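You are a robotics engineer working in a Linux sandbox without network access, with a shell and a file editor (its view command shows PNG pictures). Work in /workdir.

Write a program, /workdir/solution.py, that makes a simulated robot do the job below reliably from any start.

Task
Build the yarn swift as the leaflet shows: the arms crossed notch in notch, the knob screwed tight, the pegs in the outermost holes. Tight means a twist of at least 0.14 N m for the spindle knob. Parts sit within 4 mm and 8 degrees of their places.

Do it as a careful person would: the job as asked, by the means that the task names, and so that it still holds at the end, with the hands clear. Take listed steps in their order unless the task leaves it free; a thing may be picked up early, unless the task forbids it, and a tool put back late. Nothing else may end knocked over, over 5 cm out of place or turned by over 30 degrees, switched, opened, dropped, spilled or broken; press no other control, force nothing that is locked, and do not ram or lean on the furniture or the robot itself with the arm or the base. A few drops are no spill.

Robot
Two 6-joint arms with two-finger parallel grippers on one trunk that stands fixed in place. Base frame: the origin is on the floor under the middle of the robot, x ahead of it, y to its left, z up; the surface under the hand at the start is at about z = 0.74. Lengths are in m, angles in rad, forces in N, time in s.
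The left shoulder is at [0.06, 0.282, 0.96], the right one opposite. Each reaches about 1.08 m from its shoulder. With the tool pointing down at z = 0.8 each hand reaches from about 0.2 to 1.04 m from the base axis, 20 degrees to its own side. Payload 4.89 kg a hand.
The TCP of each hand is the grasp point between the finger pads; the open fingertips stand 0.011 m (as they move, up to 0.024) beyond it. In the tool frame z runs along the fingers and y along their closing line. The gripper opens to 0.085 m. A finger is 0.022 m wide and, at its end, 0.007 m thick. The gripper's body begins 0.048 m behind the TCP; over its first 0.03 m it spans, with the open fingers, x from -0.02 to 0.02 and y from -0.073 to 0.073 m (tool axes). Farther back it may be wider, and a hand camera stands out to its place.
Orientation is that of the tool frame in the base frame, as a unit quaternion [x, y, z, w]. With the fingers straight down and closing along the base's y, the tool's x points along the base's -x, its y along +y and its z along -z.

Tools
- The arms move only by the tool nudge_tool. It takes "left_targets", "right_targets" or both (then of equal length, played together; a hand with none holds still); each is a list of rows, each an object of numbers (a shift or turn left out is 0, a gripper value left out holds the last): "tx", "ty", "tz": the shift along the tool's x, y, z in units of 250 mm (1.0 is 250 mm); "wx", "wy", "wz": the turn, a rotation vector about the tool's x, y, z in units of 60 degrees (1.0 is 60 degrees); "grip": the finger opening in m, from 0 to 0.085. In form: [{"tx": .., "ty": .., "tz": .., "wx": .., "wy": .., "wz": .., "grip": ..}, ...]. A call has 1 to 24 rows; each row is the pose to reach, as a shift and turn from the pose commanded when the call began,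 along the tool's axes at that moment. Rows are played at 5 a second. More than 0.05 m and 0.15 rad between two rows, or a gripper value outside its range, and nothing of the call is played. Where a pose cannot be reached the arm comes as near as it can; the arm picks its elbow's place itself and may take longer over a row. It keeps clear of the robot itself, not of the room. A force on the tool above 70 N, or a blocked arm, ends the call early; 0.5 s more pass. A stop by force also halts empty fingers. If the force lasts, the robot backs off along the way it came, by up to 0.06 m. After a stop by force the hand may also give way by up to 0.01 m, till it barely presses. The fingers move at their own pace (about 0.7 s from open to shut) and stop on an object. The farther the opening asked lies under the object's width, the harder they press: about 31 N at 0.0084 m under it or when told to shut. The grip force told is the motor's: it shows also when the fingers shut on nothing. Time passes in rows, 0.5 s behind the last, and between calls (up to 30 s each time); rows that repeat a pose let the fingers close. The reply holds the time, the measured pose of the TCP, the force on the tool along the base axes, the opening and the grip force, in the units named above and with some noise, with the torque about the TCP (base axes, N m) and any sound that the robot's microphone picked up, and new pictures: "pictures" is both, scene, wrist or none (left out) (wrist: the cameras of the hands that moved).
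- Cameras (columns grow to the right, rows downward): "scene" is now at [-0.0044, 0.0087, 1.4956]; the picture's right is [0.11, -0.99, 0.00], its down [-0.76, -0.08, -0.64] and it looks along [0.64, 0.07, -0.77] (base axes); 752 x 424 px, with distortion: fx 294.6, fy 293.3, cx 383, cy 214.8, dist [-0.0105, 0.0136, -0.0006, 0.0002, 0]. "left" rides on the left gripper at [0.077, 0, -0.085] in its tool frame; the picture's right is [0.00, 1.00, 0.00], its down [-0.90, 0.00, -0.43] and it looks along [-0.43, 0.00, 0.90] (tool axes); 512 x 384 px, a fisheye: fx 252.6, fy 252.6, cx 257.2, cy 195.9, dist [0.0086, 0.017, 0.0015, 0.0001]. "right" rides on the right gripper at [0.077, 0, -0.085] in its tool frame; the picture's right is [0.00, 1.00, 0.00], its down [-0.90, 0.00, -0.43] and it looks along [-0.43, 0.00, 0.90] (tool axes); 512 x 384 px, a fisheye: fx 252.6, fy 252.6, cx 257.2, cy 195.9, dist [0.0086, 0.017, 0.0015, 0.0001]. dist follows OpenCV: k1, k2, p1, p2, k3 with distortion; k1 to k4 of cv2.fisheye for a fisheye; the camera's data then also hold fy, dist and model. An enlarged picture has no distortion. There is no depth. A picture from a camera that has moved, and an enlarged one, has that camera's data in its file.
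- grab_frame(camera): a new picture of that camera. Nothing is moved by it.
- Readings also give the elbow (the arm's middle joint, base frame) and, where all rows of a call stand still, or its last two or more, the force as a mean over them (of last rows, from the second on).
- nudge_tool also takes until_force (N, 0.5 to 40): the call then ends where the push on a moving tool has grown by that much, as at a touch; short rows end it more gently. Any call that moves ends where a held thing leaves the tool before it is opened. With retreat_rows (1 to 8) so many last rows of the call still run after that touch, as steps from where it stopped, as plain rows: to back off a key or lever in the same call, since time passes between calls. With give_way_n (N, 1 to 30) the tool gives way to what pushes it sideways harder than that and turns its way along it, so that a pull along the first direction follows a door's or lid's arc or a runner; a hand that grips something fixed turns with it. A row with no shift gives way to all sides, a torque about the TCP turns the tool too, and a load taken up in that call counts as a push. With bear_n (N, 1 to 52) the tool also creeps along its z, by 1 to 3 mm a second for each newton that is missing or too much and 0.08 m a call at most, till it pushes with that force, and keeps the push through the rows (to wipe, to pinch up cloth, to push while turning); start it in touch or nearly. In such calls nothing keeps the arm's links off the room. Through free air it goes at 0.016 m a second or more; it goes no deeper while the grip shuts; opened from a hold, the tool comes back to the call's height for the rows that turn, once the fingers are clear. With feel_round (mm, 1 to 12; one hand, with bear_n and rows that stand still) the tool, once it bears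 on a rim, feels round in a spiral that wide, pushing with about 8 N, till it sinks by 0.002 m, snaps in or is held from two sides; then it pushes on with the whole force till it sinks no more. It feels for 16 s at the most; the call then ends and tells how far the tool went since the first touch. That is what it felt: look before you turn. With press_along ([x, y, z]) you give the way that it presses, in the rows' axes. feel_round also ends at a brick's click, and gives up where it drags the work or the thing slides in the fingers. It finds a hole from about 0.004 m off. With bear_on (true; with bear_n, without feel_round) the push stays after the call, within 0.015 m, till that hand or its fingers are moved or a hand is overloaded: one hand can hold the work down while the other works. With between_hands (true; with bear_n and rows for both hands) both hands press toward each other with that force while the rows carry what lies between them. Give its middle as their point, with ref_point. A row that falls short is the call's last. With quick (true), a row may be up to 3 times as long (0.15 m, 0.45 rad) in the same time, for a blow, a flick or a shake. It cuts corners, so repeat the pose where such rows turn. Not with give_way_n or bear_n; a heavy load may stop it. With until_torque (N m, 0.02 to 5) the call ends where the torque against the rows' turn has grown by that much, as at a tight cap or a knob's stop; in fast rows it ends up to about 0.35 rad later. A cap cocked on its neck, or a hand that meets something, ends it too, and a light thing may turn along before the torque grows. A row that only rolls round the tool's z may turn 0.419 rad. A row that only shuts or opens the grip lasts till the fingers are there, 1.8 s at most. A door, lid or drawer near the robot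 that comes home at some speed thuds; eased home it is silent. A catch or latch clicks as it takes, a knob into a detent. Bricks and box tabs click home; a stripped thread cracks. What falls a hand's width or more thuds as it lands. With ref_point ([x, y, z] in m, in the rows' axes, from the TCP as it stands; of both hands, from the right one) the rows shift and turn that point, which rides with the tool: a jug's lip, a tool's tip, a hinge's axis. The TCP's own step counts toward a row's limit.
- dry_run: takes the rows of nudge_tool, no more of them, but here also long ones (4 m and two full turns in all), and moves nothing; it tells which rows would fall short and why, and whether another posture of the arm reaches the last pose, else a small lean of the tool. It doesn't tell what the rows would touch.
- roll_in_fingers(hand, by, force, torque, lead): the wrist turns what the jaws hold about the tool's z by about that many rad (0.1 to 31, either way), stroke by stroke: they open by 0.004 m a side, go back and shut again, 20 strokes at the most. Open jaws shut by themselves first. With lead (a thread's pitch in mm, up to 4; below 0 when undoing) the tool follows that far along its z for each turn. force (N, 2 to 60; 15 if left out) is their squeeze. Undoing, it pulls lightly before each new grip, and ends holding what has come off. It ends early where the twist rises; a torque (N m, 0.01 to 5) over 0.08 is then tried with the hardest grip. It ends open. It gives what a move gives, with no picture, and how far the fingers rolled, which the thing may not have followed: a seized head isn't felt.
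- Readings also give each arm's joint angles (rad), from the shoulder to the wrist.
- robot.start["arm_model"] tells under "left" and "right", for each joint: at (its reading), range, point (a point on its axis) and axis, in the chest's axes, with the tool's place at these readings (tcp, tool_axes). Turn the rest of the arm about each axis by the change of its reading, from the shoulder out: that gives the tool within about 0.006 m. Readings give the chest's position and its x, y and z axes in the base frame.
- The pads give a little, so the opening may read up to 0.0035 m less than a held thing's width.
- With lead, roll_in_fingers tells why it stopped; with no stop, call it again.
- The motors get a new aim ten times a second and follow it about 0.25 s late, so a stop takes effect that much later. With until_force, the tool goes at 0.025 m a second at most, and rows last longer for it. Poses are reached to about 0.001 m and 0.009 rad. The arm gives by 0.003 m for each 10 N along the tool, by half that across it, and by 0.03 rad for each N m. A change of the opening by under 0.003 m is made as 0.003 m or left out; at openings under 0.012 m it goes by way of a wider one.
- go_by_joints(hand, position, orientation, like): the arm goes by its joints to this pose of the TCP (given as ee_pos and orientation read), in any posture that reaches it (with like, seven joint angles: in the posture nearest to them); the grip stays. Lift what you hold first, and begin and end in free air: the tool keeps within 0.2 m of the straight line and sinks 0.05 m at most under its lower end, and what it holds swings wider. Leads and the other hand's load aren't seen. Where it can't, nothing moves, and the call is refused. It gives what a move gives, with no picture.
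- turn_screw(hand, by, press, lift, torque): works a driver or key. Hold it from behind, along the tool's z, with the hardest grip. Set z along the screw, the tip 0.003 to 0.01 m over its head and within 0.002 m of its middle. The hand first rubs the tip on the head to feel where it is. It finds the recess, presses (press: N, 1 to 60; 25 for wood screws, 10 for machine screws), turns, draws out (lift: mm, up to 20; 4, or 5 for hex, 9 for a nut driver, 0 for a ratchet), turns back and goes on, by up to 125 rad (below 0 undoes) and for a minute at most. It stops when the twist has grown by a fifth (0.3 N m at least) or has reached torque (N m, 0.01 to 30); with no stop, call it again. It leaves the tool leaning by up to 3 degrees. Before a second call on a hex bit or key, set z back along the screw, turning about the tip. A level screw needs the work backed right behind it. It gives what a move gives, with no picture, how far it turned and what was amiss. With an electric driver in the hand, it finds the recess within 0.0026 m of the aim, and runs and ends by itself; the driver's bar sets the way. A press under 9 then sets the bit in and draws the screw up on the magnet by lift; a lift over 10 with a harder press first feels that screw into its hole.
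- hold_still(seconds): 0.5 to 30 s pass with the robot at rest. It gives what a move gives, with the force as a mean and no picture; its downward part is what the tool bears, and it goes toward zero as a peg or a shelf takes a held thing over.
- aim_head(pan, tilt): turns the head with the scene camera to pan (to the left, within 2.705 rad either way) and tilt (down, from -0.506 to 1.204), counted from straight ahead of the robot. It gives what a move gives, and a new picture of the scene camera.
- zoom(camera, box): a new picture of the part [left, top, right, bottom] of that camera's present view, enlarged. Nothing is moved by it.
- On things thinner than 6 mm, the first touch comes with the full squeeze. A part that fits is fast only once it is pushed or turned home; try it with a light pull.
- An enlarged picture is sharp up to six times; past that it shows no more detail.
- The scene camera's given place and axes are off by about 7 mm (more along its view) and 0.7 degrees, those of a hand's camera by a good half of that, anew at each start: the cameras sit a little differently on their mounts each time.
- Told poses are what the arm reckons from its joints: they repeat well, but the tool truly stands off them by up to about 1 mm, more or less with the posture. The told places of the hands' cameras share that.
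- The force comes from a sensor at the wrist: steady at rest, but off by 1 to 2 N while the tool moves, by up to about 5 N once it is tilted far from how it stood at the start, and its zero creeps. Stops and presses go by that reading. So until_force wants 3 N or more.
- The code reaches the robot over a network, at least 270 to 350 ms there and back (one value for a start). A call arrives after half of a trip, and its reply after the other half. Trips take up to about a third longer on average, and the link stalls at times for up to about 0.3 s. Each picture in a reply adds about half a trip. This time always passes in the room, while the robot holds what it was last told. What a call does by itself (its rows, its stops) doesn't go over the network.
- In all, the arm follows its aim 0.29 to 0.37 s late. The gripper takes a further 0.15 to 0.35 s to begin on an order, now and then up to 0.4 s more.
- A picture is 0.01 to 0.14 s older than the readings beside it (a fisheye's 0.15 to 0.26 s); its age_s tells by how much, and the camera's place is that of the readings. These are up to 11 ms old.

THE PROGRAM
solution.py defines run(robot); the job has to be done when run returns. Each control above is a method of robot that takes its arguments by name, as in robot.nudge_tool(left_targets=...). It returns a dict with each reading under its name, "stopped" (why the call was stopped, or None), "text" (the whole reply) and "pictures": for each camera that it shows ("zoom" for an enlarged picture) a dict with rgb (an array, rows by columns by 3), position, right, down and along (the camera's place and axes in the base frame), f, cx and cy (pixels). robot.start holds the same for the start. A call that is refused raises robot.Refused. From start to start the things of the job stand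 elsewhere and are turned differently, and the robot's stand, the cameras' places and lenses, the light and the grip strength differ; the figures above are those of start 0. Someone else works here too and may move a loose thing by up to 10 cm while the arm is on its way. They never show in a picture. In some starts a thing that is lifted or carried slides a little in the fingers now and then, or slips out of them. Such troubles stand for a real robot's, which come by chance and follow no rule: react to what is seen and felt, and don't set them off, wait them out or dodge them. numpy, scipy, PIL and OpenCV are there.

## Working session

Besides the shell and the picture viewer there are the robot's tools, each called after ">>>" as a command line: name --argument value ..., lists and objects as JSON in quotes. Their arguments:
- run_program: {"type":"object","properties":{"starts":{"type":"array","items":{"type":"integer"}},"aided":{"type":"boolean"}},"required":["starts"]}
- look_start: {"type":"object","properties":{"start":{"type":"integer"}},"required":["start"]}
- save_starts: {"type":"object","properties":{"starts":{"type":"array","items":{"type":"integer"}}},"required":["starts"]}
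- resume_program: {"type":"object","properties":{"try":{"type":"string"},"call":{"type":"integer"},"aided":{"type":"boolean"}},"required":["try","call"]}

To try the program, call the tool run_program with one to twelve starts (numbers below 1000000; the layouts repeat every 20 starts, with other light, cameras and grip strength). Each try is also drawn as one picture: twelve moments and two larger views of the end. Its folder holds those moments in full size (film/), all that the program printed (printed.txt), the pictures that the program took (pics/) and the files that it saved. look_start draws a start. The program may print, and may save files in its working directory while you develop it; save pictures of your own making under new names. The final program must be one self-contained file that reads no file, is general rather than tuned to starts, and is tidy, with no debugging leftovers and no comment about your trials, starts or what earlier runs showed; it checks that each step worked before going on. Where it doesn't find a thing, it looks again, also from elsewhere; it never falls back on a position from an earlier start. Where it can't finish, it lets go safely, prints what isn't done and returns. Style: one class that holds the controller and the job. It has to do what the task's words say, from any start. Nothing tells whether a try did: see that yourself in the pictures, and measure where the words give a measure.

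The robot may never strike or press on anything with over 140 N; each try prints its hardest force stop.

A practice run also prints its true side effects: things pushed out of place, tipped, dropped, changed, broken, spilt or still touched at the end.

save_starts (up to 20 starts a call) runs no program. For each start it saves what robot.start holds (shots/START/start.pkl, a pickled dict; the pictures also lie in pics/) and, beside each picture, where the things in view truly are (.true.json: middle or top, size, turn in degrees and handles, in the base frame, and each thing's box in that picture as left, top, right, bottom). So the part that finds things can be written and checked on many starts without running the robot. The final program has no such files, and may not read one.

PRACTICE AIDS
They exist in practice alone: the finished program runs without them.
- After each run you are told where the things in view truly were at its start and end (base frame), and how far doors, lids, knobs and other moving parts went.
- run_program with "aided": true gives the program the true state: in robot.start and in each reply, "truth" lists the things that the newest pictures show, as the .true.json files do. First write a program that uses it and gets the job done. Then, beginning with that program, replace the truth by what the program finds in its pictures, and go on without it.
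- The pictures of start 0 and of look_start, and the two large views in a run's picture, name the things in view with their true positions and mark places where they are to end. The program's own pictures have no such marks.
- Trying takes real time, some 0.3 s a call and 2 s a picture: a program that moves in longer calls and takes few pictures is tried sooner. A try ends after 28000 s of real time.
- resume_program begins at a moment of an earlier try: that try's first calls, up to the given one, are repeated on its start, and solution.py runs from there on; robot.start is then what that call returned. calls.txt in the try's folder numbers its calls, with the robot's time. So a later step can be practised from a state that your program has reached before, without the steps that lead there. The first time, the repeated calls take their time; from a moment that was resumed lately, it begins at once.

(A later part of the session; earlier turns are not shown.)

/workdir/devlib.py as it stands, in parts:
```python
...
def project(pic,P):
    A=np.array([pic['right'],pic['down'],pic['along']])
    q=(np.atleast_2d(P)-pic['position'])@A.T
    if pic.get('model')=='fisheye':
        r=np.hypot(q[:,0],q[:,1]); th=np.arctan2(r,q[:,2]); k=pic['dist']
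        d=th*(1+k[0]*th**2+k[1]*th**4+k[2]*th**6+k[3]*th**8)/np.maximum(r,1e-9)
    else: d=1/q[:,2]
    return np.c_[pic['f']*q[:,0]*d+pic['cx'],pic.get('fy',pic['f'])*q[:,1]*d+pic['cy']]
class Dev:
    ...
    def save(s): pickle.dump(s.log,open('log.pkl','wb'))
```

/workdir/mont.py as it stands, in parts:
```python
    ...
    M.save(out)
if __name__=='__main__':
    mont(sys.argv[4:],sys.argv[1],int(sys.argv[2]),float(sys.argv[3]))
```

```bash
cd /workdir; head -c 5000 runs/003_start0/printed.txt; ls runs/003_start0 runs/003_start0/pics | head -20; python3 - <<'EOF'
import pickle, numpy as np
from PIL import Image
L=pickle.load(open('runs/003_start0/log.pkl','rb'))
def M(idx,out,cols):
    W=Image.new('RGB',(512*cols,384*((len(idx)+cols-1)//cols)))
    for k,i in enumerate(idx): W.paste(Image.fromarray(L[i]['pic']['rgb']),(512*(k%cols),384*(k//cols)))
    W.save(out)
M(range(9),'tmp/a.png',3); M(range(9,18),'tmp/b.png',3); M(range(18,30),'tmp/c.png',4)
for i in (9,10,13): print({k:v for k,v in L[i]['pic'].items() if k!='rgb'},L[i]['pic']['rgb'].shape)
EOF
```

```text
right t 2.3 to [ 0.5  -0.4   1.05] err mm [-0.4 -0.3 -0.6] mrad [4. 0. 0.] F [0.8, 0.1, 0.5] T [-0.03, 0.13, 0.02] w 0.0852 0.0 stop None real 1.8
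time_s: 2.3
left_ee_pos: [0.6131, 0.2862, 1.0828]
left_orientation: [-0.001, 1.0, 0.0, 0.0]
left_ft_force: [-0.1, 0.0, 0.1]
left_torque: [-0.01, -0.02, 0.01]
left_gripper_width: 0.0852
left_grasp_force: 0.1
left_joint angles: [0.0, 0.154, 0.0, 1.559, 1.712, 1.571, 0.0]
left_elbow: [0.1249, 0.4129, 1.38]
right_ee_pos: [0.4996, -0.4003, 1.0494]
right_orientation: [0.0, 1.0, 0.002, 0.0]
right_ft_force: [0.8, 0.1, 0.5]
right_torque: [-0.03, 0.13, 0.02]
right_gripper_width: 0.0852
right_grasp_force: 0.0
right_joint angles: [-0.267, -0.148, 0.0, 1.948, 1.798, 1.567, -0.267]
right_elbow: [0.0011, -0.397, 1.3798]
right joints allow a turn about the tool's z of: [3.316, -2.793]
chest position: [0.0001, 0.0001, 0.9602]
chest axes: [[1.0, -0.0001, 0.0], [0.0001, 1.0, 0.0001], [0.0, -0.0001, 1.0]]
head pan, tilt: [0.106, 0.876]
dict_keys(['stopped', 'text', 'time_s', 'left_ee_pos', 'left_orientation', 'left_ft_force', 'left_torque', 'left_gripper_width', 'left_grasp_force', 'left_joint angles', 'left_elbow', 'right_ee_pos', 'right_orientation', 'right_ft_force', 'right_torque', 'right_gripper_width', 'right_grasp_force', 'right_joint angles', 'right_elbow', "right joints allow a turn about the tool's z of", 'chest position', 'chest axes', 'head pan, tilt', 'truth', 'pictures'])
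left t 4.9 to [0.484  0.0865 0.95  ] err mm [0.1 0.1 0.1] mrad [0. 0. 2.] F [0.0, -0.1, 0.2] T [0.04, 0.01, 0.01] w 0.0852 0.0 stop None real 2.0
snap 0 cal0 real 0.8
left t 8.1 to [0.484  0.0865 0.95  ] err mm [0.  0.  0.1] mrad [ 0.   0.  -1.7] F [-0.4, -0.5, 0.6] T [0.06, -0.04, 0.02] w 0.0852 0.0 stop None real 2.4
snap 1 cal1 real 1.0
left t 11.4 to [0.484  0.0865 0.95  ] err mm [ 0.  -0.1  0.1] mrad [-0.7  2.7 -1.8] F [-0.1, 0.1, 0.3] T [0.0, -0.01, 0.01] w 0.0852 0.1 stop None real 2.4
snap 2 cal2 real 1.1
left t 15.9 to [0.484  0.0865 0.95  ] err mm [-0.2 -0.2  0.2] mrad [0. 0. 0.] F [-0.1, 0.1, 0.0] T [0.0, 0.0, 0.01] w 0.0852 0.0 stop None real 2.6
left t 18.7 to [0.484  0.0865 0.95  ] err mm [-0.2 -0.3  0.2] mrad [-1.7  1.   1.7] F [0.3, 0.0, 0.4] T [0.01, 0.05, 0.01] w 0.0852 0.0 stop None real 1.8
snap 3 cal3 real 0.9
left t 21.9 to [0.484  0.0865 0.95  ] err mm [-0.2  0.1  0.3] mrad [-0.3  4.5  0. ] F [-0.1, -0.1, 0.1] T [0.0, -0.01, 0.0] w 0.0852 0.0 stop None real 1.9
snap 4 cal4 real 0.8
left t 26.4 to [0.484  0.0865 0.95  ] err mm [-0.4  0.   0.5] mrad [ 0. -2. -2.] F [0.0, 0.0, 0.3] T [-0.01, -0.01, 0.01] w 0.0852 0.0 stop None real 3.2
left t 28.2 to [0.484  0.0865 0.92  ] err mm [-0.2  0.   0.5] mrad [ 1.6 -3.3 -2.3] F [1.0, -0.3, 1.4] T [0.04, 0.06, 0.01] w 0.0852 0.0 stop None real 1.5
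snap 5 cal5 real 0.8
left t 30.8 to [0.484  0.0865 0.92  ] err mm [0.1 0.2 0.6] mrad [ 2.7 -0.6 -3.6] F [-0.9, -0.5, -1.5] T [0.07, -0.19, 0.01] w 0.0852 0.1 stop None real 1.7
snap 6 cal6 real 0.8
left t 33.0 to [0.484  0.1865 0.88  ] err mm [-0.6  0.   0.1] mrad [-2. -2.  0.] F [-0.4, -0.5, 0.3] T [0.06, -0.05, 0.0] w 0.0852 0.1 stop None real 1.4
snap 7 cal7 real 0.9
left t 35.6 to [ 0.484  -0.0135  0.88  ] err mm [-0.5 -0.1  0.3] mrad [ 0. -4.  0.] F [0.2, 0.2, 0.5] T [-0.03, 0.04, 0.02] w 0.0852 0.0 stop None real 1.6
snap 8 cal8 real 0.7
['stopped', 'text', 'taken', 'truth', 'pictures']
left t 37.8 to [0.484  0.0865 0.81  ] err mm [-1.   0.4  0.1] mrad [-2. -4.  0.] F [0.2, -0.2, 0.3] T [0.04, 0.01, 0.02] w 0.0852 0.1 stop None real 1.3
snap 9 armc real 0.7
snap 10 armc real 0.9
left t 40.5 to [0.484  0.2265 0.81  ] err mm [0.2 0.4 0. ] mrad [-4. -4.  0.] F [0.0, -0.5, 0.0] T [0.07, -0.01, 0.0] w 0.0852 0.1 stop None real 1.3
snap 11 arme real 0.7
left t 43.0 to [0.484  0.0865 0.9   ] err mm [-0.4 -0.1  0. ] mrad [ 0. -4.  0.] F [-0.2, -0.3, 0.1] T [0.04, -0.02, 0.01] w 0.0852 0.1 stop None real 1.6
left t 45.0 to [0.66  0.088 0.885] err mm [ 0.2  0.  -0.1] mrad [0. 0. 0.] F [-0.2, -0.4, 0.8] T [0.04, -0.04, 0.01] w 0.0852 0.1 stop None real 1.5
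snap 12 foot real 1.0
snap 13 spindle real 0.8
snap 14 foot real 0.9
left t 49.7 to [0.66  0.088 0.885] err mm [-0.1  0.  -0.1] mrad [2.8 2.8 2.8] F [-0.6, -0.5, 0.2] T [0.07, -0.07, 0.0] w 0.0852 0.0 stop None real 2.7
snap 15 foot real 0.9
snap 16 spindle real 0.8
snap 17 foot real 0.9
left t 52.2 to [0.66  0.088 0.9  ] err mm [-0.1  0.1  0.3] mrad [ 2.8 -0.   2.8] F [-0.1, -0.2, 0.2] T [0.03, 0.0, -0.01] w 0.0852 0.1 stop None real 1.0
left t 55.6 to [0.521 0.422 0.9  ] err mm [-0.2 -0.2 -0.2] mrad [ 0. -2.  0.] F [-0.4, -0.3, 0.2] T [0.04, -0.04, 0.01] w 0.0852 0.0 stop None real 2.9
left t 57.1 to [0.521 0.422 0.82 ] err mm [0.1 0.1 0.1] mrad [4. 0. 0.] F [0.0, -0.2, 0.6] T [0.03, 0.0, 0.0] w 0.0852 0.0 stop None real 1.6
snap 18 column real 0.8
snap 19 column real 0.8
left t 59.6 to [0.521 0.422 0.9  ] err mm [-0.3 -0.1  0. ] mrad [ 4. -2.  0.] F [-0.4, -0.2, 0.4] T [0.04, -0.05, 0.0] w 0.0852 0.0 stop None real 1.2
left t 61.2 to [0.541 0.52  runs/003_start0:
calls.txt
film
film.png
log.pkl
pics
printed.txt
solution.py

runs/003_start0/pics:
000_left.json
000_left.png
000_right.json
000_right.png
000_scene.json
000_scene.png
003_left.json
003_left.png
006_left.json
006_left.png
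{'position': array([0.4062, 0.0858, 0.8936]), 'right': array([-6.e-04,  1.e+00, -2.e-04]), 'down': array([9.015e-01, 6.000e-04, 4.327e-01]), 'along': array([ 4.327e-01,  1.000e-04, -9.015e-01]), 'f': 252.6, 'cx': 257.2, 'cy': 195.9, 'fy': 252.6, 'dist': array([0.0086, 0.017 , 0.0015, 0.0001]), 'model': 'fisheye', 'age_s': 0.164} (384, 512, 3)
{'position': array([0.4062, 0.0857, 0.8937]), 'right': array([-5.e-04,  1.e+00,  3.e-04]), 'down': array([9.016e-01, 4.000e-04, 4.327e-01]), 'along': array([ 4.326e-01,  5.000e-04, -9.016e-01]), 'f': 519.8, 'cx': 258.9, 'cy': 205.0, 'age_s': 0.172} (512, 512, 3)
{'position': array([0.583 , 0.0867, 0.9686]), 'right': array([-3.e-04,  1.e+00,  3.e-04]), 'down': array([9.018e-01, 1.000e-04, 4.321e-01]), 'along': array([ 4.321e-01,  4.000e-04, -9.018e-01]), 'f': 1397.9, 'cx': 256.9, 'cy': 129.7, 'age_s': 0.167} (512, 512, 3)
```

View /workdir/tmp/b.png

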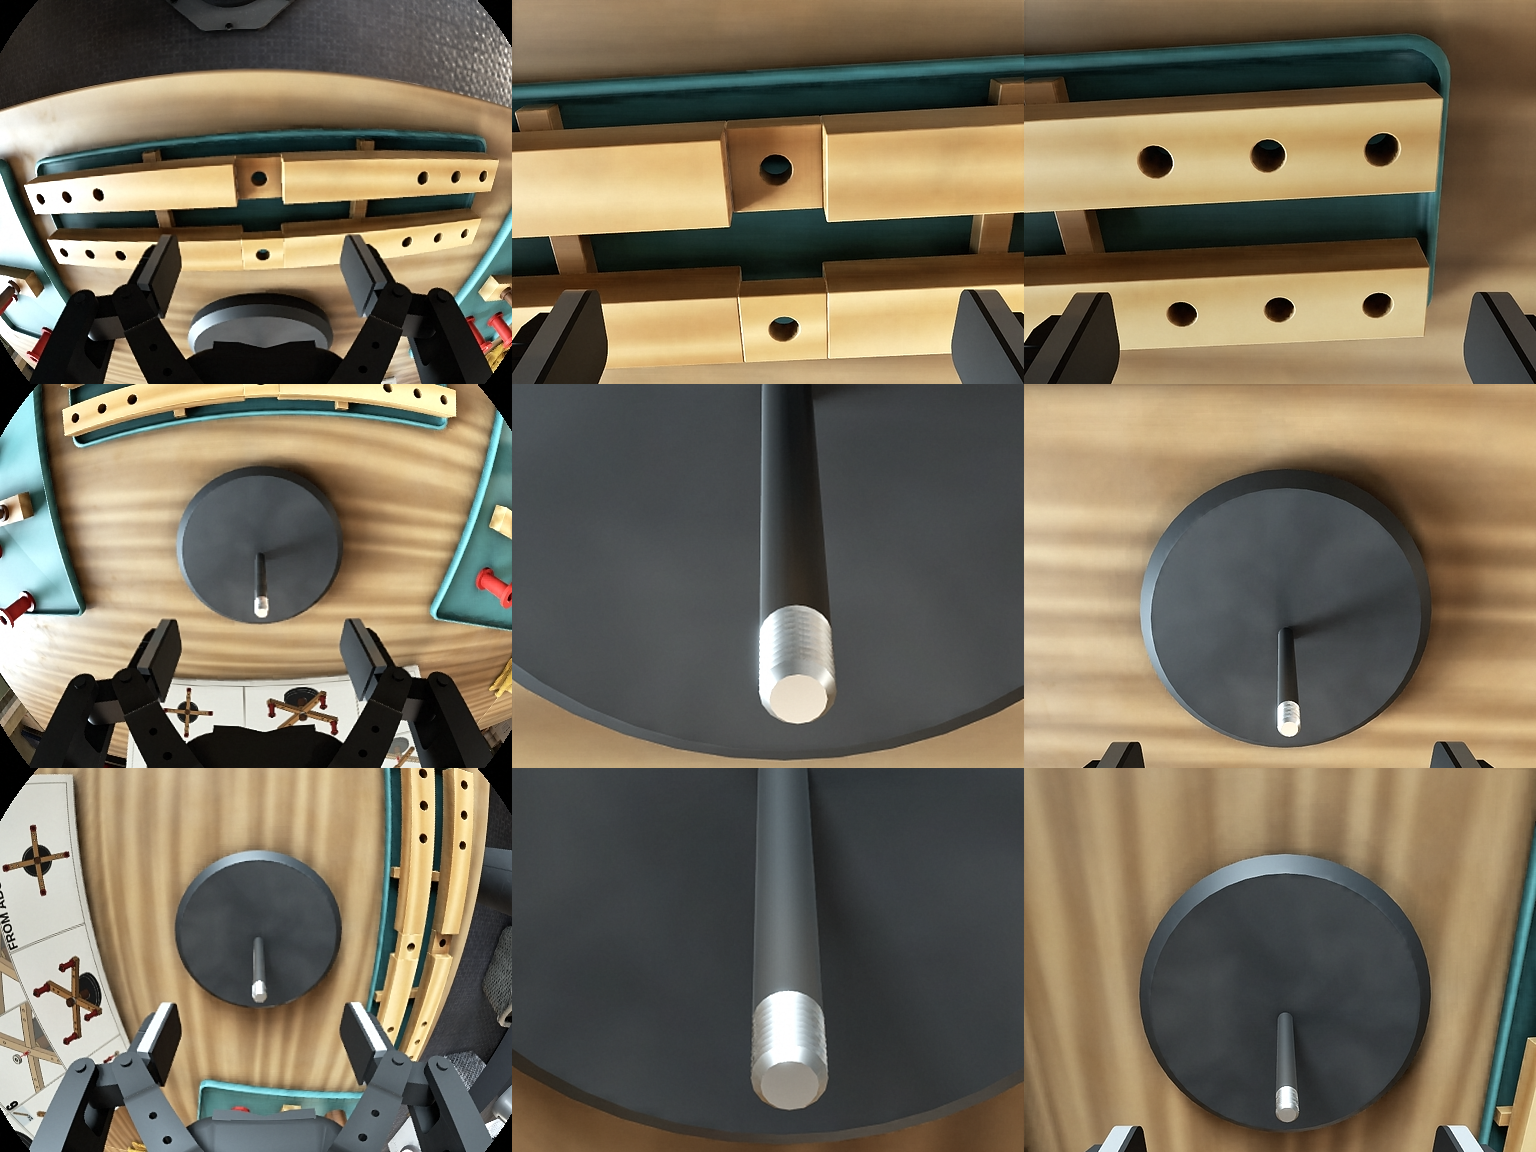

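View /workdir/tmp/c.png

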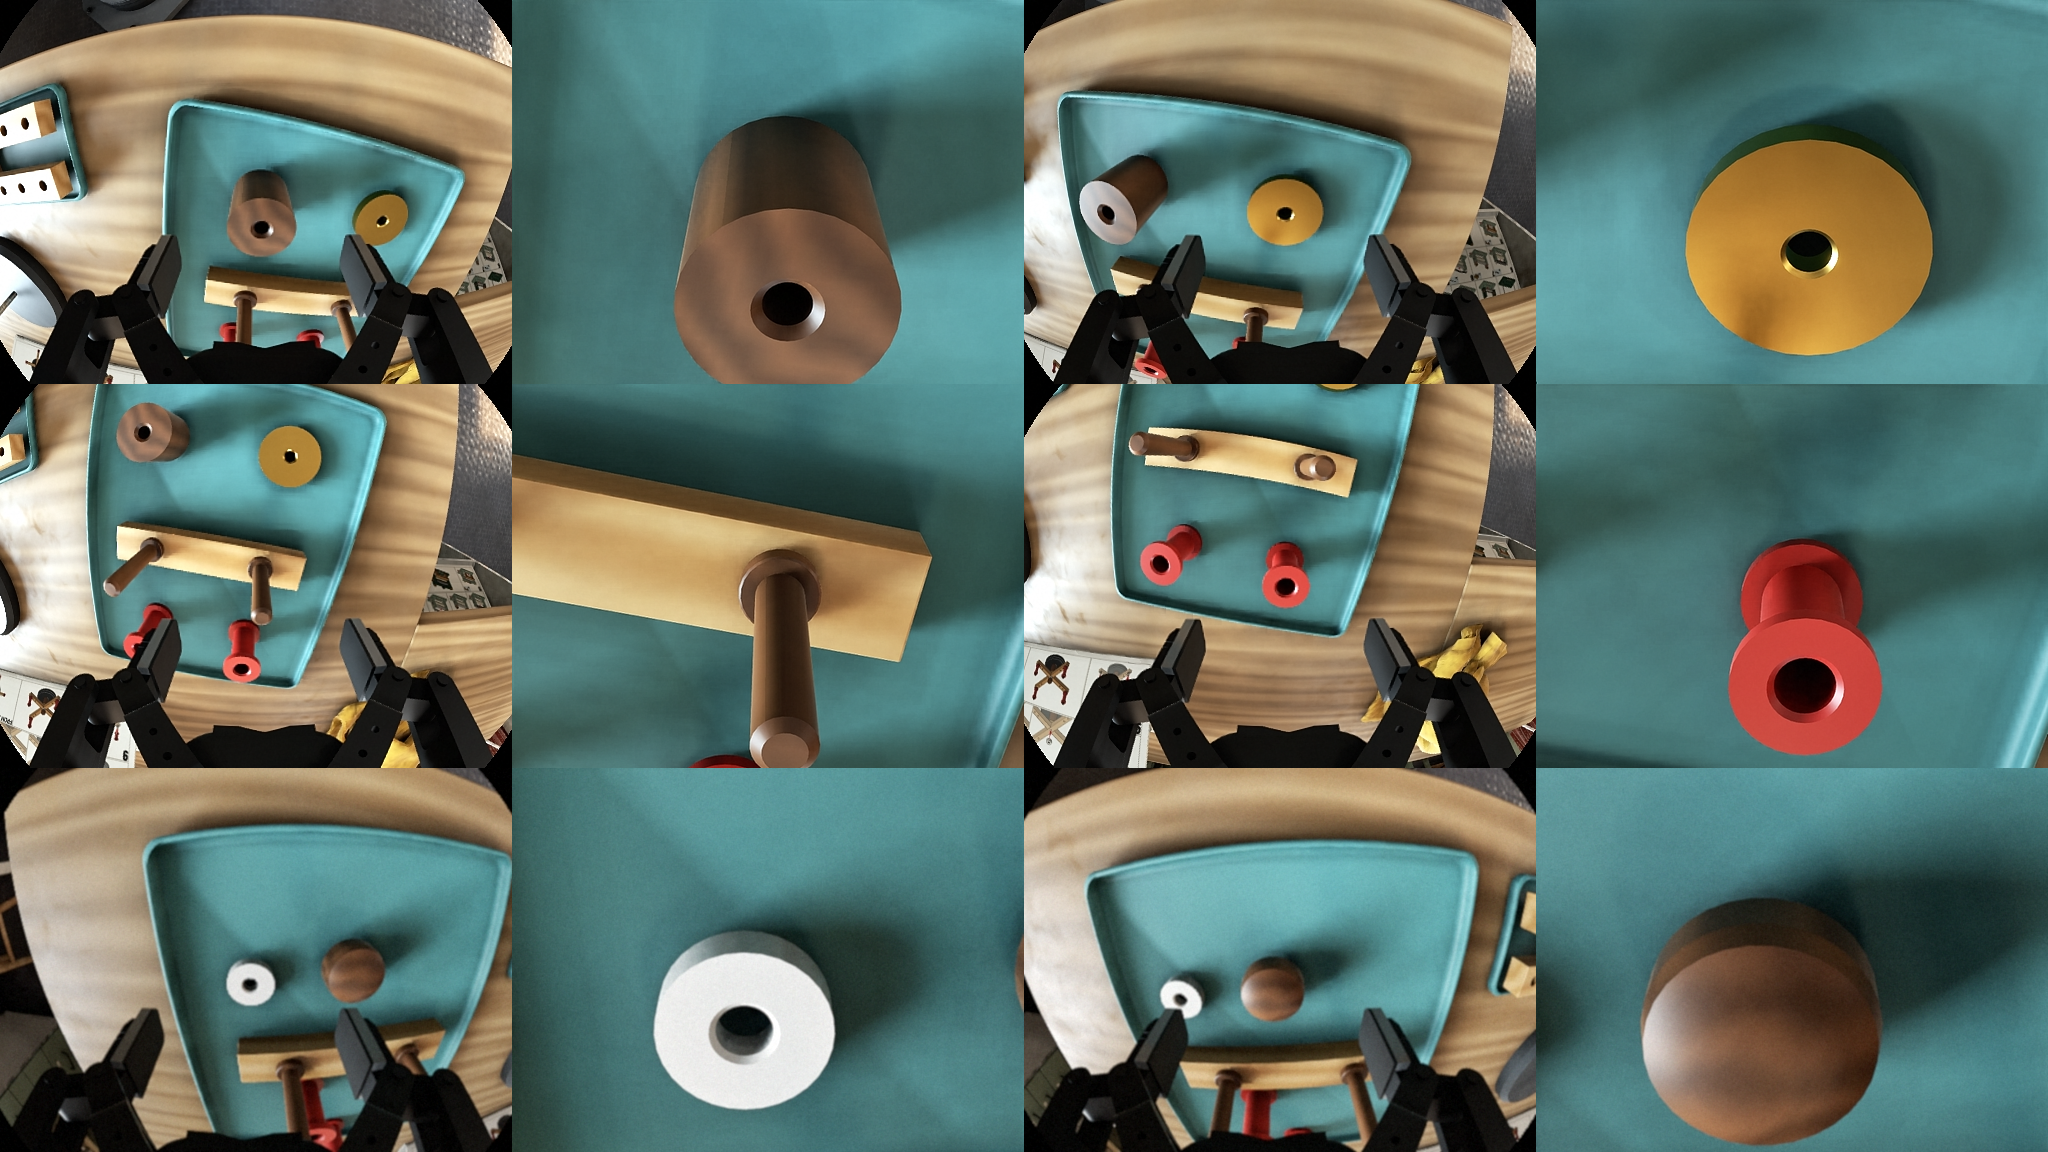

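```bash
cd /workdir; cat > cal1.py <<'EOF'
import pickle, numpy as np, cv2
from scipy.optimize import least_squares
from scipy.spatial.transform import Rotation as Rot
from devlib import project
np.set_printoptions(precision=4,suppress=True,linewidth=160)
L=pickle.load(open('runs/003_start0/log.pkl','rb'))
# nominal mount
for hand in('left','right'):
  ps=[];rs=[]
  for s in range(20):
    d=pickle.load(open(f'shots/{s}/start.pkl','rb'));pic=d['pictures'][hand]
    R=np.array(d['arm_model'][hand]['tool_axes']).T
    A=np.array([pic['right'],pic['down'],pic['along']]).T
    ps.append(R.T@(pic['position']-d[hand+'_ee_pos'])); rs.append((R.T@A).ravel())
  print(np.mean(ps,0)*1e3,np.std(ps,0)*1e3,np.mean(rs,0),np.std(rs,0).max(), pic['cx'],pic['cy'],pic['dist'])
def cam(pic,m):
    A=np.array([pic['right'],pic['down'],pic['along']]).T
    A=Rot.from_matrix(A).as_matrix()
    A2=A@Rot.from_rotvec(m[3:]).as_matrix()
    return dict(pic,position=pic['position']+A@m[:3],right=A2[:,0],down=A2[:,1],along=A2[:,2])
def rect(pic,z,x0,y0,w,h,res):
    X,Y=np.meshgrid(x0+np.arange(w)*res,y0+np.arange(h)*res)
    uv=project(pic,np.c_[X.ravel(),Y.ravel(),np.full(X.size,z)]).astype(np.float32).reshape(h,w,2)
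    return cv2.remap(pic['rgb'],uv,None,cv2.INTER_CUBIC)
ims=[rect(L[i]['pic'],0.771,0.42,-0.12,260,820,0.0005) for i in range(10)]
cv2.imwrite('tmp/a.png',np.hstack(ims)[...,::-1])
EOF
python3 cal1.py
```

```text
[ 76.6632  -0.1667 -83.5217] [0.7582 0.9861 0.9731] [-0.     -0.9027 -0.4302  1.     -0.0001  0.0001 -0.0002 -0.4302  0.9027] 0.0011931489783026886 257.2 195.9 [0.0086 0.017  0.0015 0.0001]
[ 76.8809   0.0368 -85.0894] [0.4024 0.2486 0.137 ] [-0.     -0.9027 -0.4302  1.     -0.0001  0.0001 -0.0001 -0.4302  0.9027] 0.0011949001325980136 257.2 195.9 [0.0086 0.017  0.0015 0.0001]
```

View /workdir/tmp/a.png

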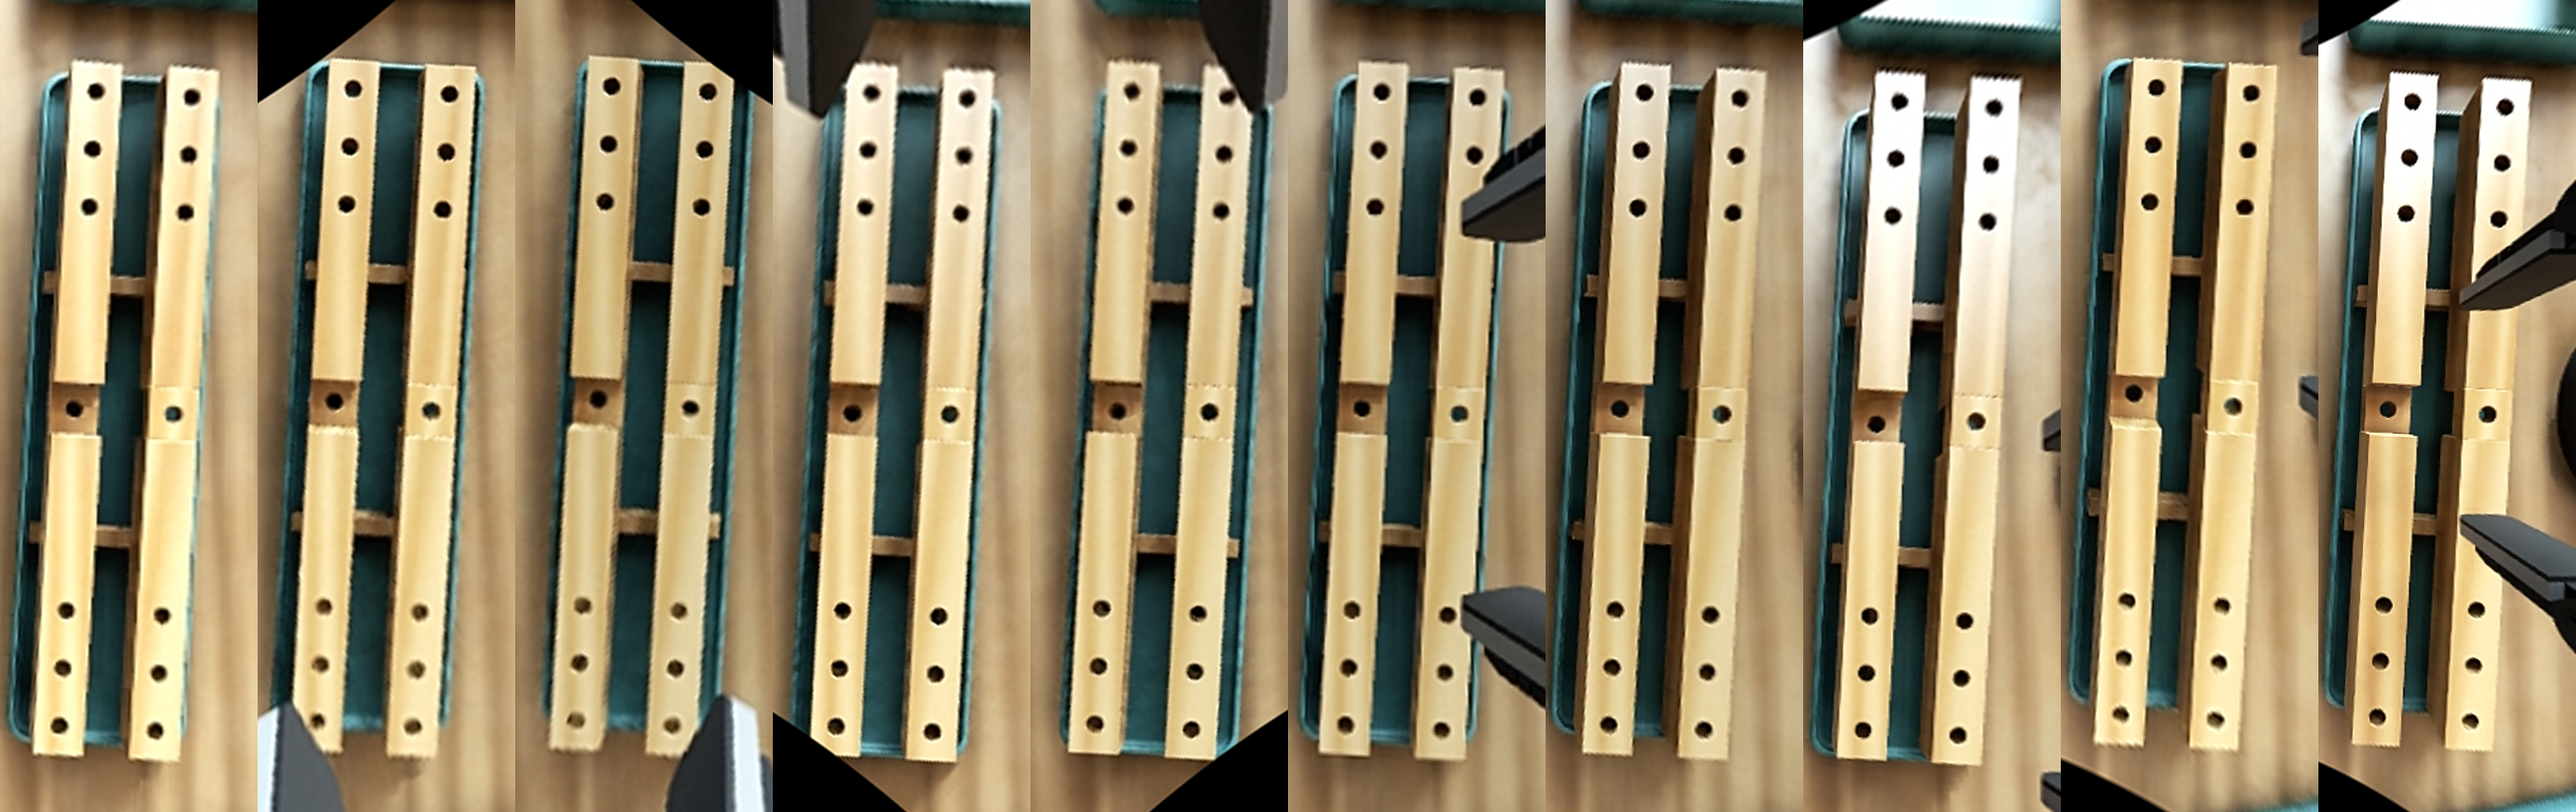

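```bash
cd /workdir; cat > cal2.py <<'EOF'
exec(open('cal1.py').read().split('# nominal')[0]); exec('def cam'+open('cal1.py').read().split('def cam')[1].split('ims=')[0])
for i,l in enumerate(L):
    h=l['hand'];pic=l['pic'];p=np.array(l['read'][h+'_ee_pos']);R=Rot.from_quat(l['read'][h+'_orientation']).as_matrix()
    A=np.array([pic['right'],pic['down'],pic['along']]).T
    M0=np.array([[0,-.9027,-.4302],[1,0,0],[0,-.4302,.9027]])
    R2=A@M0.T
    print(i,h,(R2.T@(pic['position']-p)*1e3).round(2),((pic['position']-p-R2@[.0768,0,-.0851])*1e3).round(2),(Rot.from_matrix(R2@R.T).as_rotvec()*1e3).round(1))
obs=[]
for i in range(10):
    pic=L[i]['pic'];res=0.0004
    im=rect(pic,0.771,0.42,-0.12,330,1030,res).astype(float)
    g=im[...,0]
    s=cv2.GaussianBlur(g,(0,0),16)-cv2.GaussianBlur(g,(0,0),5)
    for a,c in enumerate([(0.459,0.085),(0.509,0.088)]):
        for k,t in enumerate([-.16,-.13,-.1,.1,.13,.16]):
            q=np.array(c)+t*np.array([np.cos(np.radians(-87)),np.sin(np.radians(-87))])
            u,v=((q-[0.42,-0.12])/res).astype(int)
            w=cv2.GaussianBlur(g,(0,0),4)[v-16:v+17,u-16:u+17]; dv,du=np.unravel_index(w.argmin(),w.shape); u+=du-16; v+=dv-16
            Y,X=np.mgrid[v-20:v+21,u-20:u+21]; P=g[v-20:v+21,u-20:u+21]; r=np.hypot(X-u,Y-v)
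            ring=P[(r>16)&(r<20)]
            if ring.std()>15 or ring.mean()<100: continue
            W=np.clip((0.9*ring.mean()-P)/(0.4*ring.mean()),0,1)*(r<17)
            xy=np.array([(W*X).sum(),(W*Y).sum()])/W.sum()*res+[0.42,-0.12]
            obs.append((i,a,k,project(pic,np.r_[xy,0.771])[0],2*np.sqrt(W.sum()/np.pi)*res))
print(len(obs),np.mean([o[4] for o in obs]))
def resid(x,use):
    out=[]
    cams={i:cam(L[i]['pic'],x[:6]) for i in use}
    for i,a,k,uv,_ in obs:
        if i not in use: continue
        c=x[6+3*a:9+3*a]; t=[-x[15],-x[14],-x[13],x[13],x[14],x[15]][k]
        out.append(project(cams[i],np.r_[c[:2]+t*np.array([np.cos(c[2]),np.sin(c[2])]),x[12]])[0]-uv)
    return np.concatenate(out)
for use in (range(10),range(5),[0,1,3,5,6],[0,2,4,5,6,7,8]):
    x0=np.r_[np.zeros(6),.459,.085,-1.52,.509,.088,-1.52,.771,.1,.13,.16]
    r=least_squares(resid,x0,args=(use,),loss='soft_l1',f_scale=0.3,x_scale=1e-3)
    print(list(use),r.x*1e3,'rms',np.sqrt(np.mean(r.fun**2)))
    if len(use)==10:
        np.save('tmp/mount.npy',r.x[:6]); e=r.fun.reshape(-1,2); ii=np.array([o[0] for o in obs])
        for i in use: print(i,e[ii==i].mean(0),e[ii==i].std(0))
EOF
python3 cal2.py
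```

```text
0 left [ 76.87  -0.75 -83.63] [-0.08 -0.76 -1.46] [ 0.3  0.9 -0.4]
1 left [ 77.59  -0.68 -83.55] [ 0.2  -1.02 -1.54] [1.4 1.  0.4]
2 left [ 77.72   0.45 -83.86] [ 0.07 -1.02 -1.24] [1.4 0.2 1.5]
3 left [ 75.88  -0.38 -83.49] [ 0.13 -0.99 -1.59] [0.5 1.1 1.4]
4 left [ 76.02   0.69 -83.65] [ 0.2  -1.03 -1.46] [ 0.5 -0.4  0.6]
5 left [ 76.41  -1.   -83.5 ] [-0.18 -1.   -1.63] [0.2 0.9 0.3]
6 left [ 77.28  -1.01 -83.45] [ 0.12 -1.   -1.72] [ 0.5 -0.2 -0.1]
7 left [ 76.72  -1.22 -83.97] [ 0.09 -1.21 -1.13] [ 2.2 -0.2  0.8]
8 left [ 76.5   -0.94 -83.58] [ 0.3  -0.95 -1.51] [0.5 1.6 0.2]
9 left [ 76.56  -1.07 -83.71] [ 0.23 -1.07 -1.38] [1.8 1.2 0.6]
10 left [ 76.57  -1.14 -83.8 ] [ 0.22 -1.13 -1.29] [2.3 1.3 0.5]
11 left [ 76.79  -1.1  -83.89] [ 0.02 -1.1  -1.21] [3.5 1.5 0.6]
12 left [ 76.78  -1.25 -83.81] [ 0.02 -1.24 -1.29] [ 0.4 -1.4  0.3]
13 left [ 77.02  -1.25 -83.86] [-0.23 -1.25 -1.23] [ 0.3 -2.1  0.3]
14 left [ 77.03  -1.26 -83.95] [-0.23 -1.25 -1.15] [ 0.3 -2.   0.3]
15 left [ 77.93  -0.11 -84.03] [ 0.1  -1.14 -1.06] [ 1.5 -0.8  0. ]
16 left [ 77.93  -0.07 -84.03] [ 0.06 -1.14 -1.06] [ 1.5 -0.8 -0.6]
17 left [ 77.93  -0.08 -84.03] [ 0.07 -1.14 -1.06] [ 1.5 -0.9 -0.7]
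18 left [ 76.28  -1.15 -83.62] [ 0.51 -1.14 -1.48] [-0.5 -0.2  0.8]
19 left [ 76.35  -1.14 -83.74] [ 0.44 -1.13 -1.36] [-0.4 -0.5  0.8]
20 left [ 76.97  -1.11 -84.04] [-0.17 -1.12 -1.06] [ 1.3 -1.2  0.5]
21 left [ 77.03  -1.09 -84.16] [-0.24 -1.1  -0.93] [ 1.5 -1.6  0.6]
22 left [ 76.75  -1.08 -83.65] [ 0.05 -1.08 -1.44] [1.6 0.6 0.7]
23 left [ 76.73  -1.07 -83.66] [ 0.06 -1.07 -1.43] [1.6 0.4 0.8]
24 left [ 76.57  -0.66 -83.84] [ 0.23 -0.67 -1.26] [1.7 0.8 0.8]
25 left [ 76.55  -0.66 -83.94] [ 0.24 -0.67 -1.15] [1.7 0.7 0.8]
26 right [ 76.81   0.24 -84.9 ] [-0.01  0.24 -0.2 ] [ 0.7 -0.7  1.1]
27 right [ 76.79   0.24 -85.01] [ 0.    0.24 -0.08] [ 0.7 -0.9  1.1]
28 right [ 77.23   0.34 -85.08] [-0.44  0.34 -0.02] [ 0.6 -0.4  1.1]
29 right [ 77.3    0.23 -85.3 ] [-0.51  0.23  0.21] [ 0.6 -0.8  1. ]
116 0.008642842265820754
[0, 1, 2, 3, 4, 5, 6, 7, 8, 9] [   -1.649      0.2506    -6.678     -5.0827     1.5491     0.4964   459.5083    84.9766 -1513.6711   509.406     87.7576 -1514.1873   769.9816   104.9068
   134.9022   164.8724] rms 0.12463228357976386
0 [-0.029   0.2209] [0.0719 0.062 ]
1 [ 0.1715 -0.1096] [0.0772 0.0649]
2 [ 0.0032 -0.0922] [0.077  0.1469]
3 [ 0.038  -0.0361] [0.0755 0.0695]
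4 [-0.1008 -0.0544] [0.0511 0.0851]
5 [0.0732 0.027 ] [0.0925 0.0564]
6 [0.0196 0.0451] [0.0921 0.0875]
7 [-0.0226  0.0305] [0.061  0.0633]
8 [0.0098 0.0472] [0.0755 0.0884]
9 [-0.1204 -0.1059] [0.148 0.134]
[0, 1, 2, 3, 4] [  -21.1973  -125.3364   117.5216    -5.0713    57.8294  -114.4834   440.5415    79.1815 -1385.746    527.4649    95.4378 -1386.2255   396.1027   185.7313
   238.8201   291.8073] rms 0.11716914304264106
[0, 1, 3, 5, 6] [   -1.4863     1.0087    -6.2014    -3.3652     1.5505    -0.0349   459.7245    85.0313 -1513.3851   509.3907    87.8522 -1513.5844   770.7119   104.5007
   134.3779   164.2464] rms 0.10719576533693989
[0, 2, 4, 5, 6, 7, 8] [   -1.6762     0.5121    -6.7019    -4.2688     1.5242     0.5354   459.4998    84.937  -1513.677    509.3778    87.7212 -1514.0587   770.0326   104.907
   134.9193   164.906 ] rms 0.10319091448565217
```

```bash
cd /workdir; cat > meas.py <<'EOF'
exec(open('cal1.py').read().split('# nominal')[0]); exec('def cam'+open('cal1.py').read().split('def cam')[1].split('ims=')[0])
m=np.load('tmp/mount.npy')
def pic(i):
    p=cam(L[i]['pic'],m if L[i]['hand']=='left' else np.zeros(6))
    if L[i]['hand']=='left': p['position']=p['position']+[0,0,0.001]
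    return p
def circ(p,c,r,a0=0,a1=360,w=5,n=120):
    a=np.radians(np.linspace(a0,a1,n)); u=np.c_[np.cos(a),np.sin(a),0*a]
    return u
def edges(p,P,Nrm,w):
    lab=cv2.GaussianBlur(p['rgb'].astype(np.float32),(0,0),0.8)
    uv=project(p,P); T=np.cross([0,0,1],Nrm); t=project(p,P+T*1e-4)-uv; t/=np.linalg.norm(t,axis=1)[:,None]; n=np.c_[-t[:,1],t[:,0]]
    s=np.arange(-w,w+.1,.25); S=(uv[:,None]+s[None,:,None]*n[:,None]).astype(np.float32)
    g=np.linalg.norm(np.gradient(cv2.remap(lab,S,None,cv2.INTER_CUBIC),axis=1),axis=2)
    k=g.argmax(1); return uv+s[k,None]*n,n
def fitc(p,c,r,free,a0=0,a1=360,ws=(8,4,2)):
    x=np.r_[c,r]; u=circ(p,c,r,a0,a1)
    for w in ws:
        q,n=edges(p,x[:3]+x[3]*u,u,w)
        def f(y):
            z=x.copy(); z[free]=y
            return ((project(p,z[:3]+z[3]*u)-q)*n).sum(1)
        s=least_squares(f,x[free],loss='cauchy',f_scale=0.5,x_scale=1e-3); x[free]=s.x
    print((x*1e3).round(2),'med',np.median(abs(s.fun)).round(2)); return x
def draw(p,circles,k=2):
    im=cv2.resize(p['rgb'],None,fx=k,fy=k,interpolation=cv2.INTER_CUBIC)
    for x in circles:
        for uv in project(p,x[:3]+x[3]*circ(p,0,0,n=60)): cv2.circle(im,tuple(((uv+.5)*k-.5).round().astype(int)),1,(0,255,0),-1)
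    return im
if __name__=='__main__':
  out=[]
  print('column');p=pic(19);a=fitc(p,[.5212,.422,.79],.02,[0,1,2],ws=(20,8,3)); cs=[a,fitc(p,a[:3],.0064,[3]),fitc(p,a[:3]-[0,0,.002],.0044,[2,3],-90,90)];out.append(draw(p,cs))
  print('ring');p=pic(21);a=fitc(p,[.541,.52,.753],.024,[0,1,2],ws=(12,8,3)); cs=[a,fitc(p,a[:3],.0056,[3]),fitc(p,a[:3]-[0,0,.001],.0044,[2,3],-90,90)];out.append(draw(p,cs))
  print('roller');p=pic(25);a=fitc(p,[.707,.482,.799],.016,[0,1,2],ws=(12,8,3)); cs=[a,fitc(p,a[:3],.008,[3]),fitc(p,a[:3]-[0,0,.0015],.0066,[2,3],-90,90),fitc(p,a[:3]-[0,0,.004],.016,[2],130,230),fitc(p,a[:3]-[0,0,.05],.016,[2],130,230),fitc(p,a[:3]-[0,0,.05],.011,[3],130,230)];out.append(draw(p,cs))
  print('peg');p=pic(23);a=fitc(p,[.628,.498,.769],.01,[0,1],60,300,ws=(12,8,3)); cs=[a,fitc(p,np.r_[a[:2],.835],.004,[2,3]),fitc(p,np.r_[a[:2],.833],.006,[2,3],-90,90),fitc(p,np.r_[a[:2],.765],.01,[2],130,230)];out.append(draw(p,cs))
  print('foot');p=pic(17);a=fitc(p,[.66,.088,.76],.072,[0,1,2,],ws=(12,8,3)); cs=[a,fitc(p,np.r_[a[:2],.755],.08,[2,3],ws=(4,2))];out.append(draw(p,cs))
  for i in (13,16):
    print('spindle');p=pic(i);a=fitc(p,[.66,.088,.854],.0028,[0,1,3],ws=(12,8,3)); cs=[a,fitc(p,a[:3]-[0,0,.002],.004,[2,3],ws=(4,2)),fitc(p,a[:3]-[0,0,.015],.004,[2],120+(i-13)*30,240+(i-13)*30)]
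  out.append(draw(p,cs))
  cv2.imwrite('tmp/a.png',cv2.resize(np.vstack([np.hstack(out[:3]),np.hstack(out[3:])]),None,fx=.66,fy=.66,interpolation=cv2.INTER_AREA)[...,::-1])
EOF
python3 meas.py
```

```text
column
[521.82 422.31 790.07  20.  ] med 0.25
[521.82 422.31 790.07   6.58] med 0.24
[521.82 422.31 788.13   4.52] med 0.22
ring
[541.05 520.33 753.17  24.  ] med 0.24
[541.05 520.33 753.17   5.58] med 0.23
[541.05 520.33 752.18   4.52] med 0.21
roller
[706.87 482.53 799.4   16.  ] med 0.21
[706.87 482.53 799.4    8.05] med 0.2
[706.87 482.53 798.01   6.49] med 0.24
[706.87 482.53 794.42  16.  ] med 0.26
[706.87 482.53 750.48  16.  ] med 0.22
[706.87 482.53 749.4   10.2 ] med 0.26
peg
[626.58 497.99 769.    10.  ] med 0.52
[626.58 497.99 836.13   5.84] med 0.25
[626.58 497.99 836.1    5.92] med 0.29
[626.58 497.99 768.96  10.  ] med 0.25
foot
[659.85  88.27 762.38  72.  ] med 0.22
[659.85  88.27 754.26  79.99] med 0.23
spindle
[660.73  88.31 854.     3.  ] med 0.29
[660.73  88.31 852.51   4.  ] med 0.41
[660.73  88.31 841.37   4.  ] med 0.24
spindle
[659.82  88.48 854.     3.01] med 0.3
[659.82  88.48 852.47   4.03] med 0.27
[659.82  88.48 841.28   4.  ] med 0.22
```

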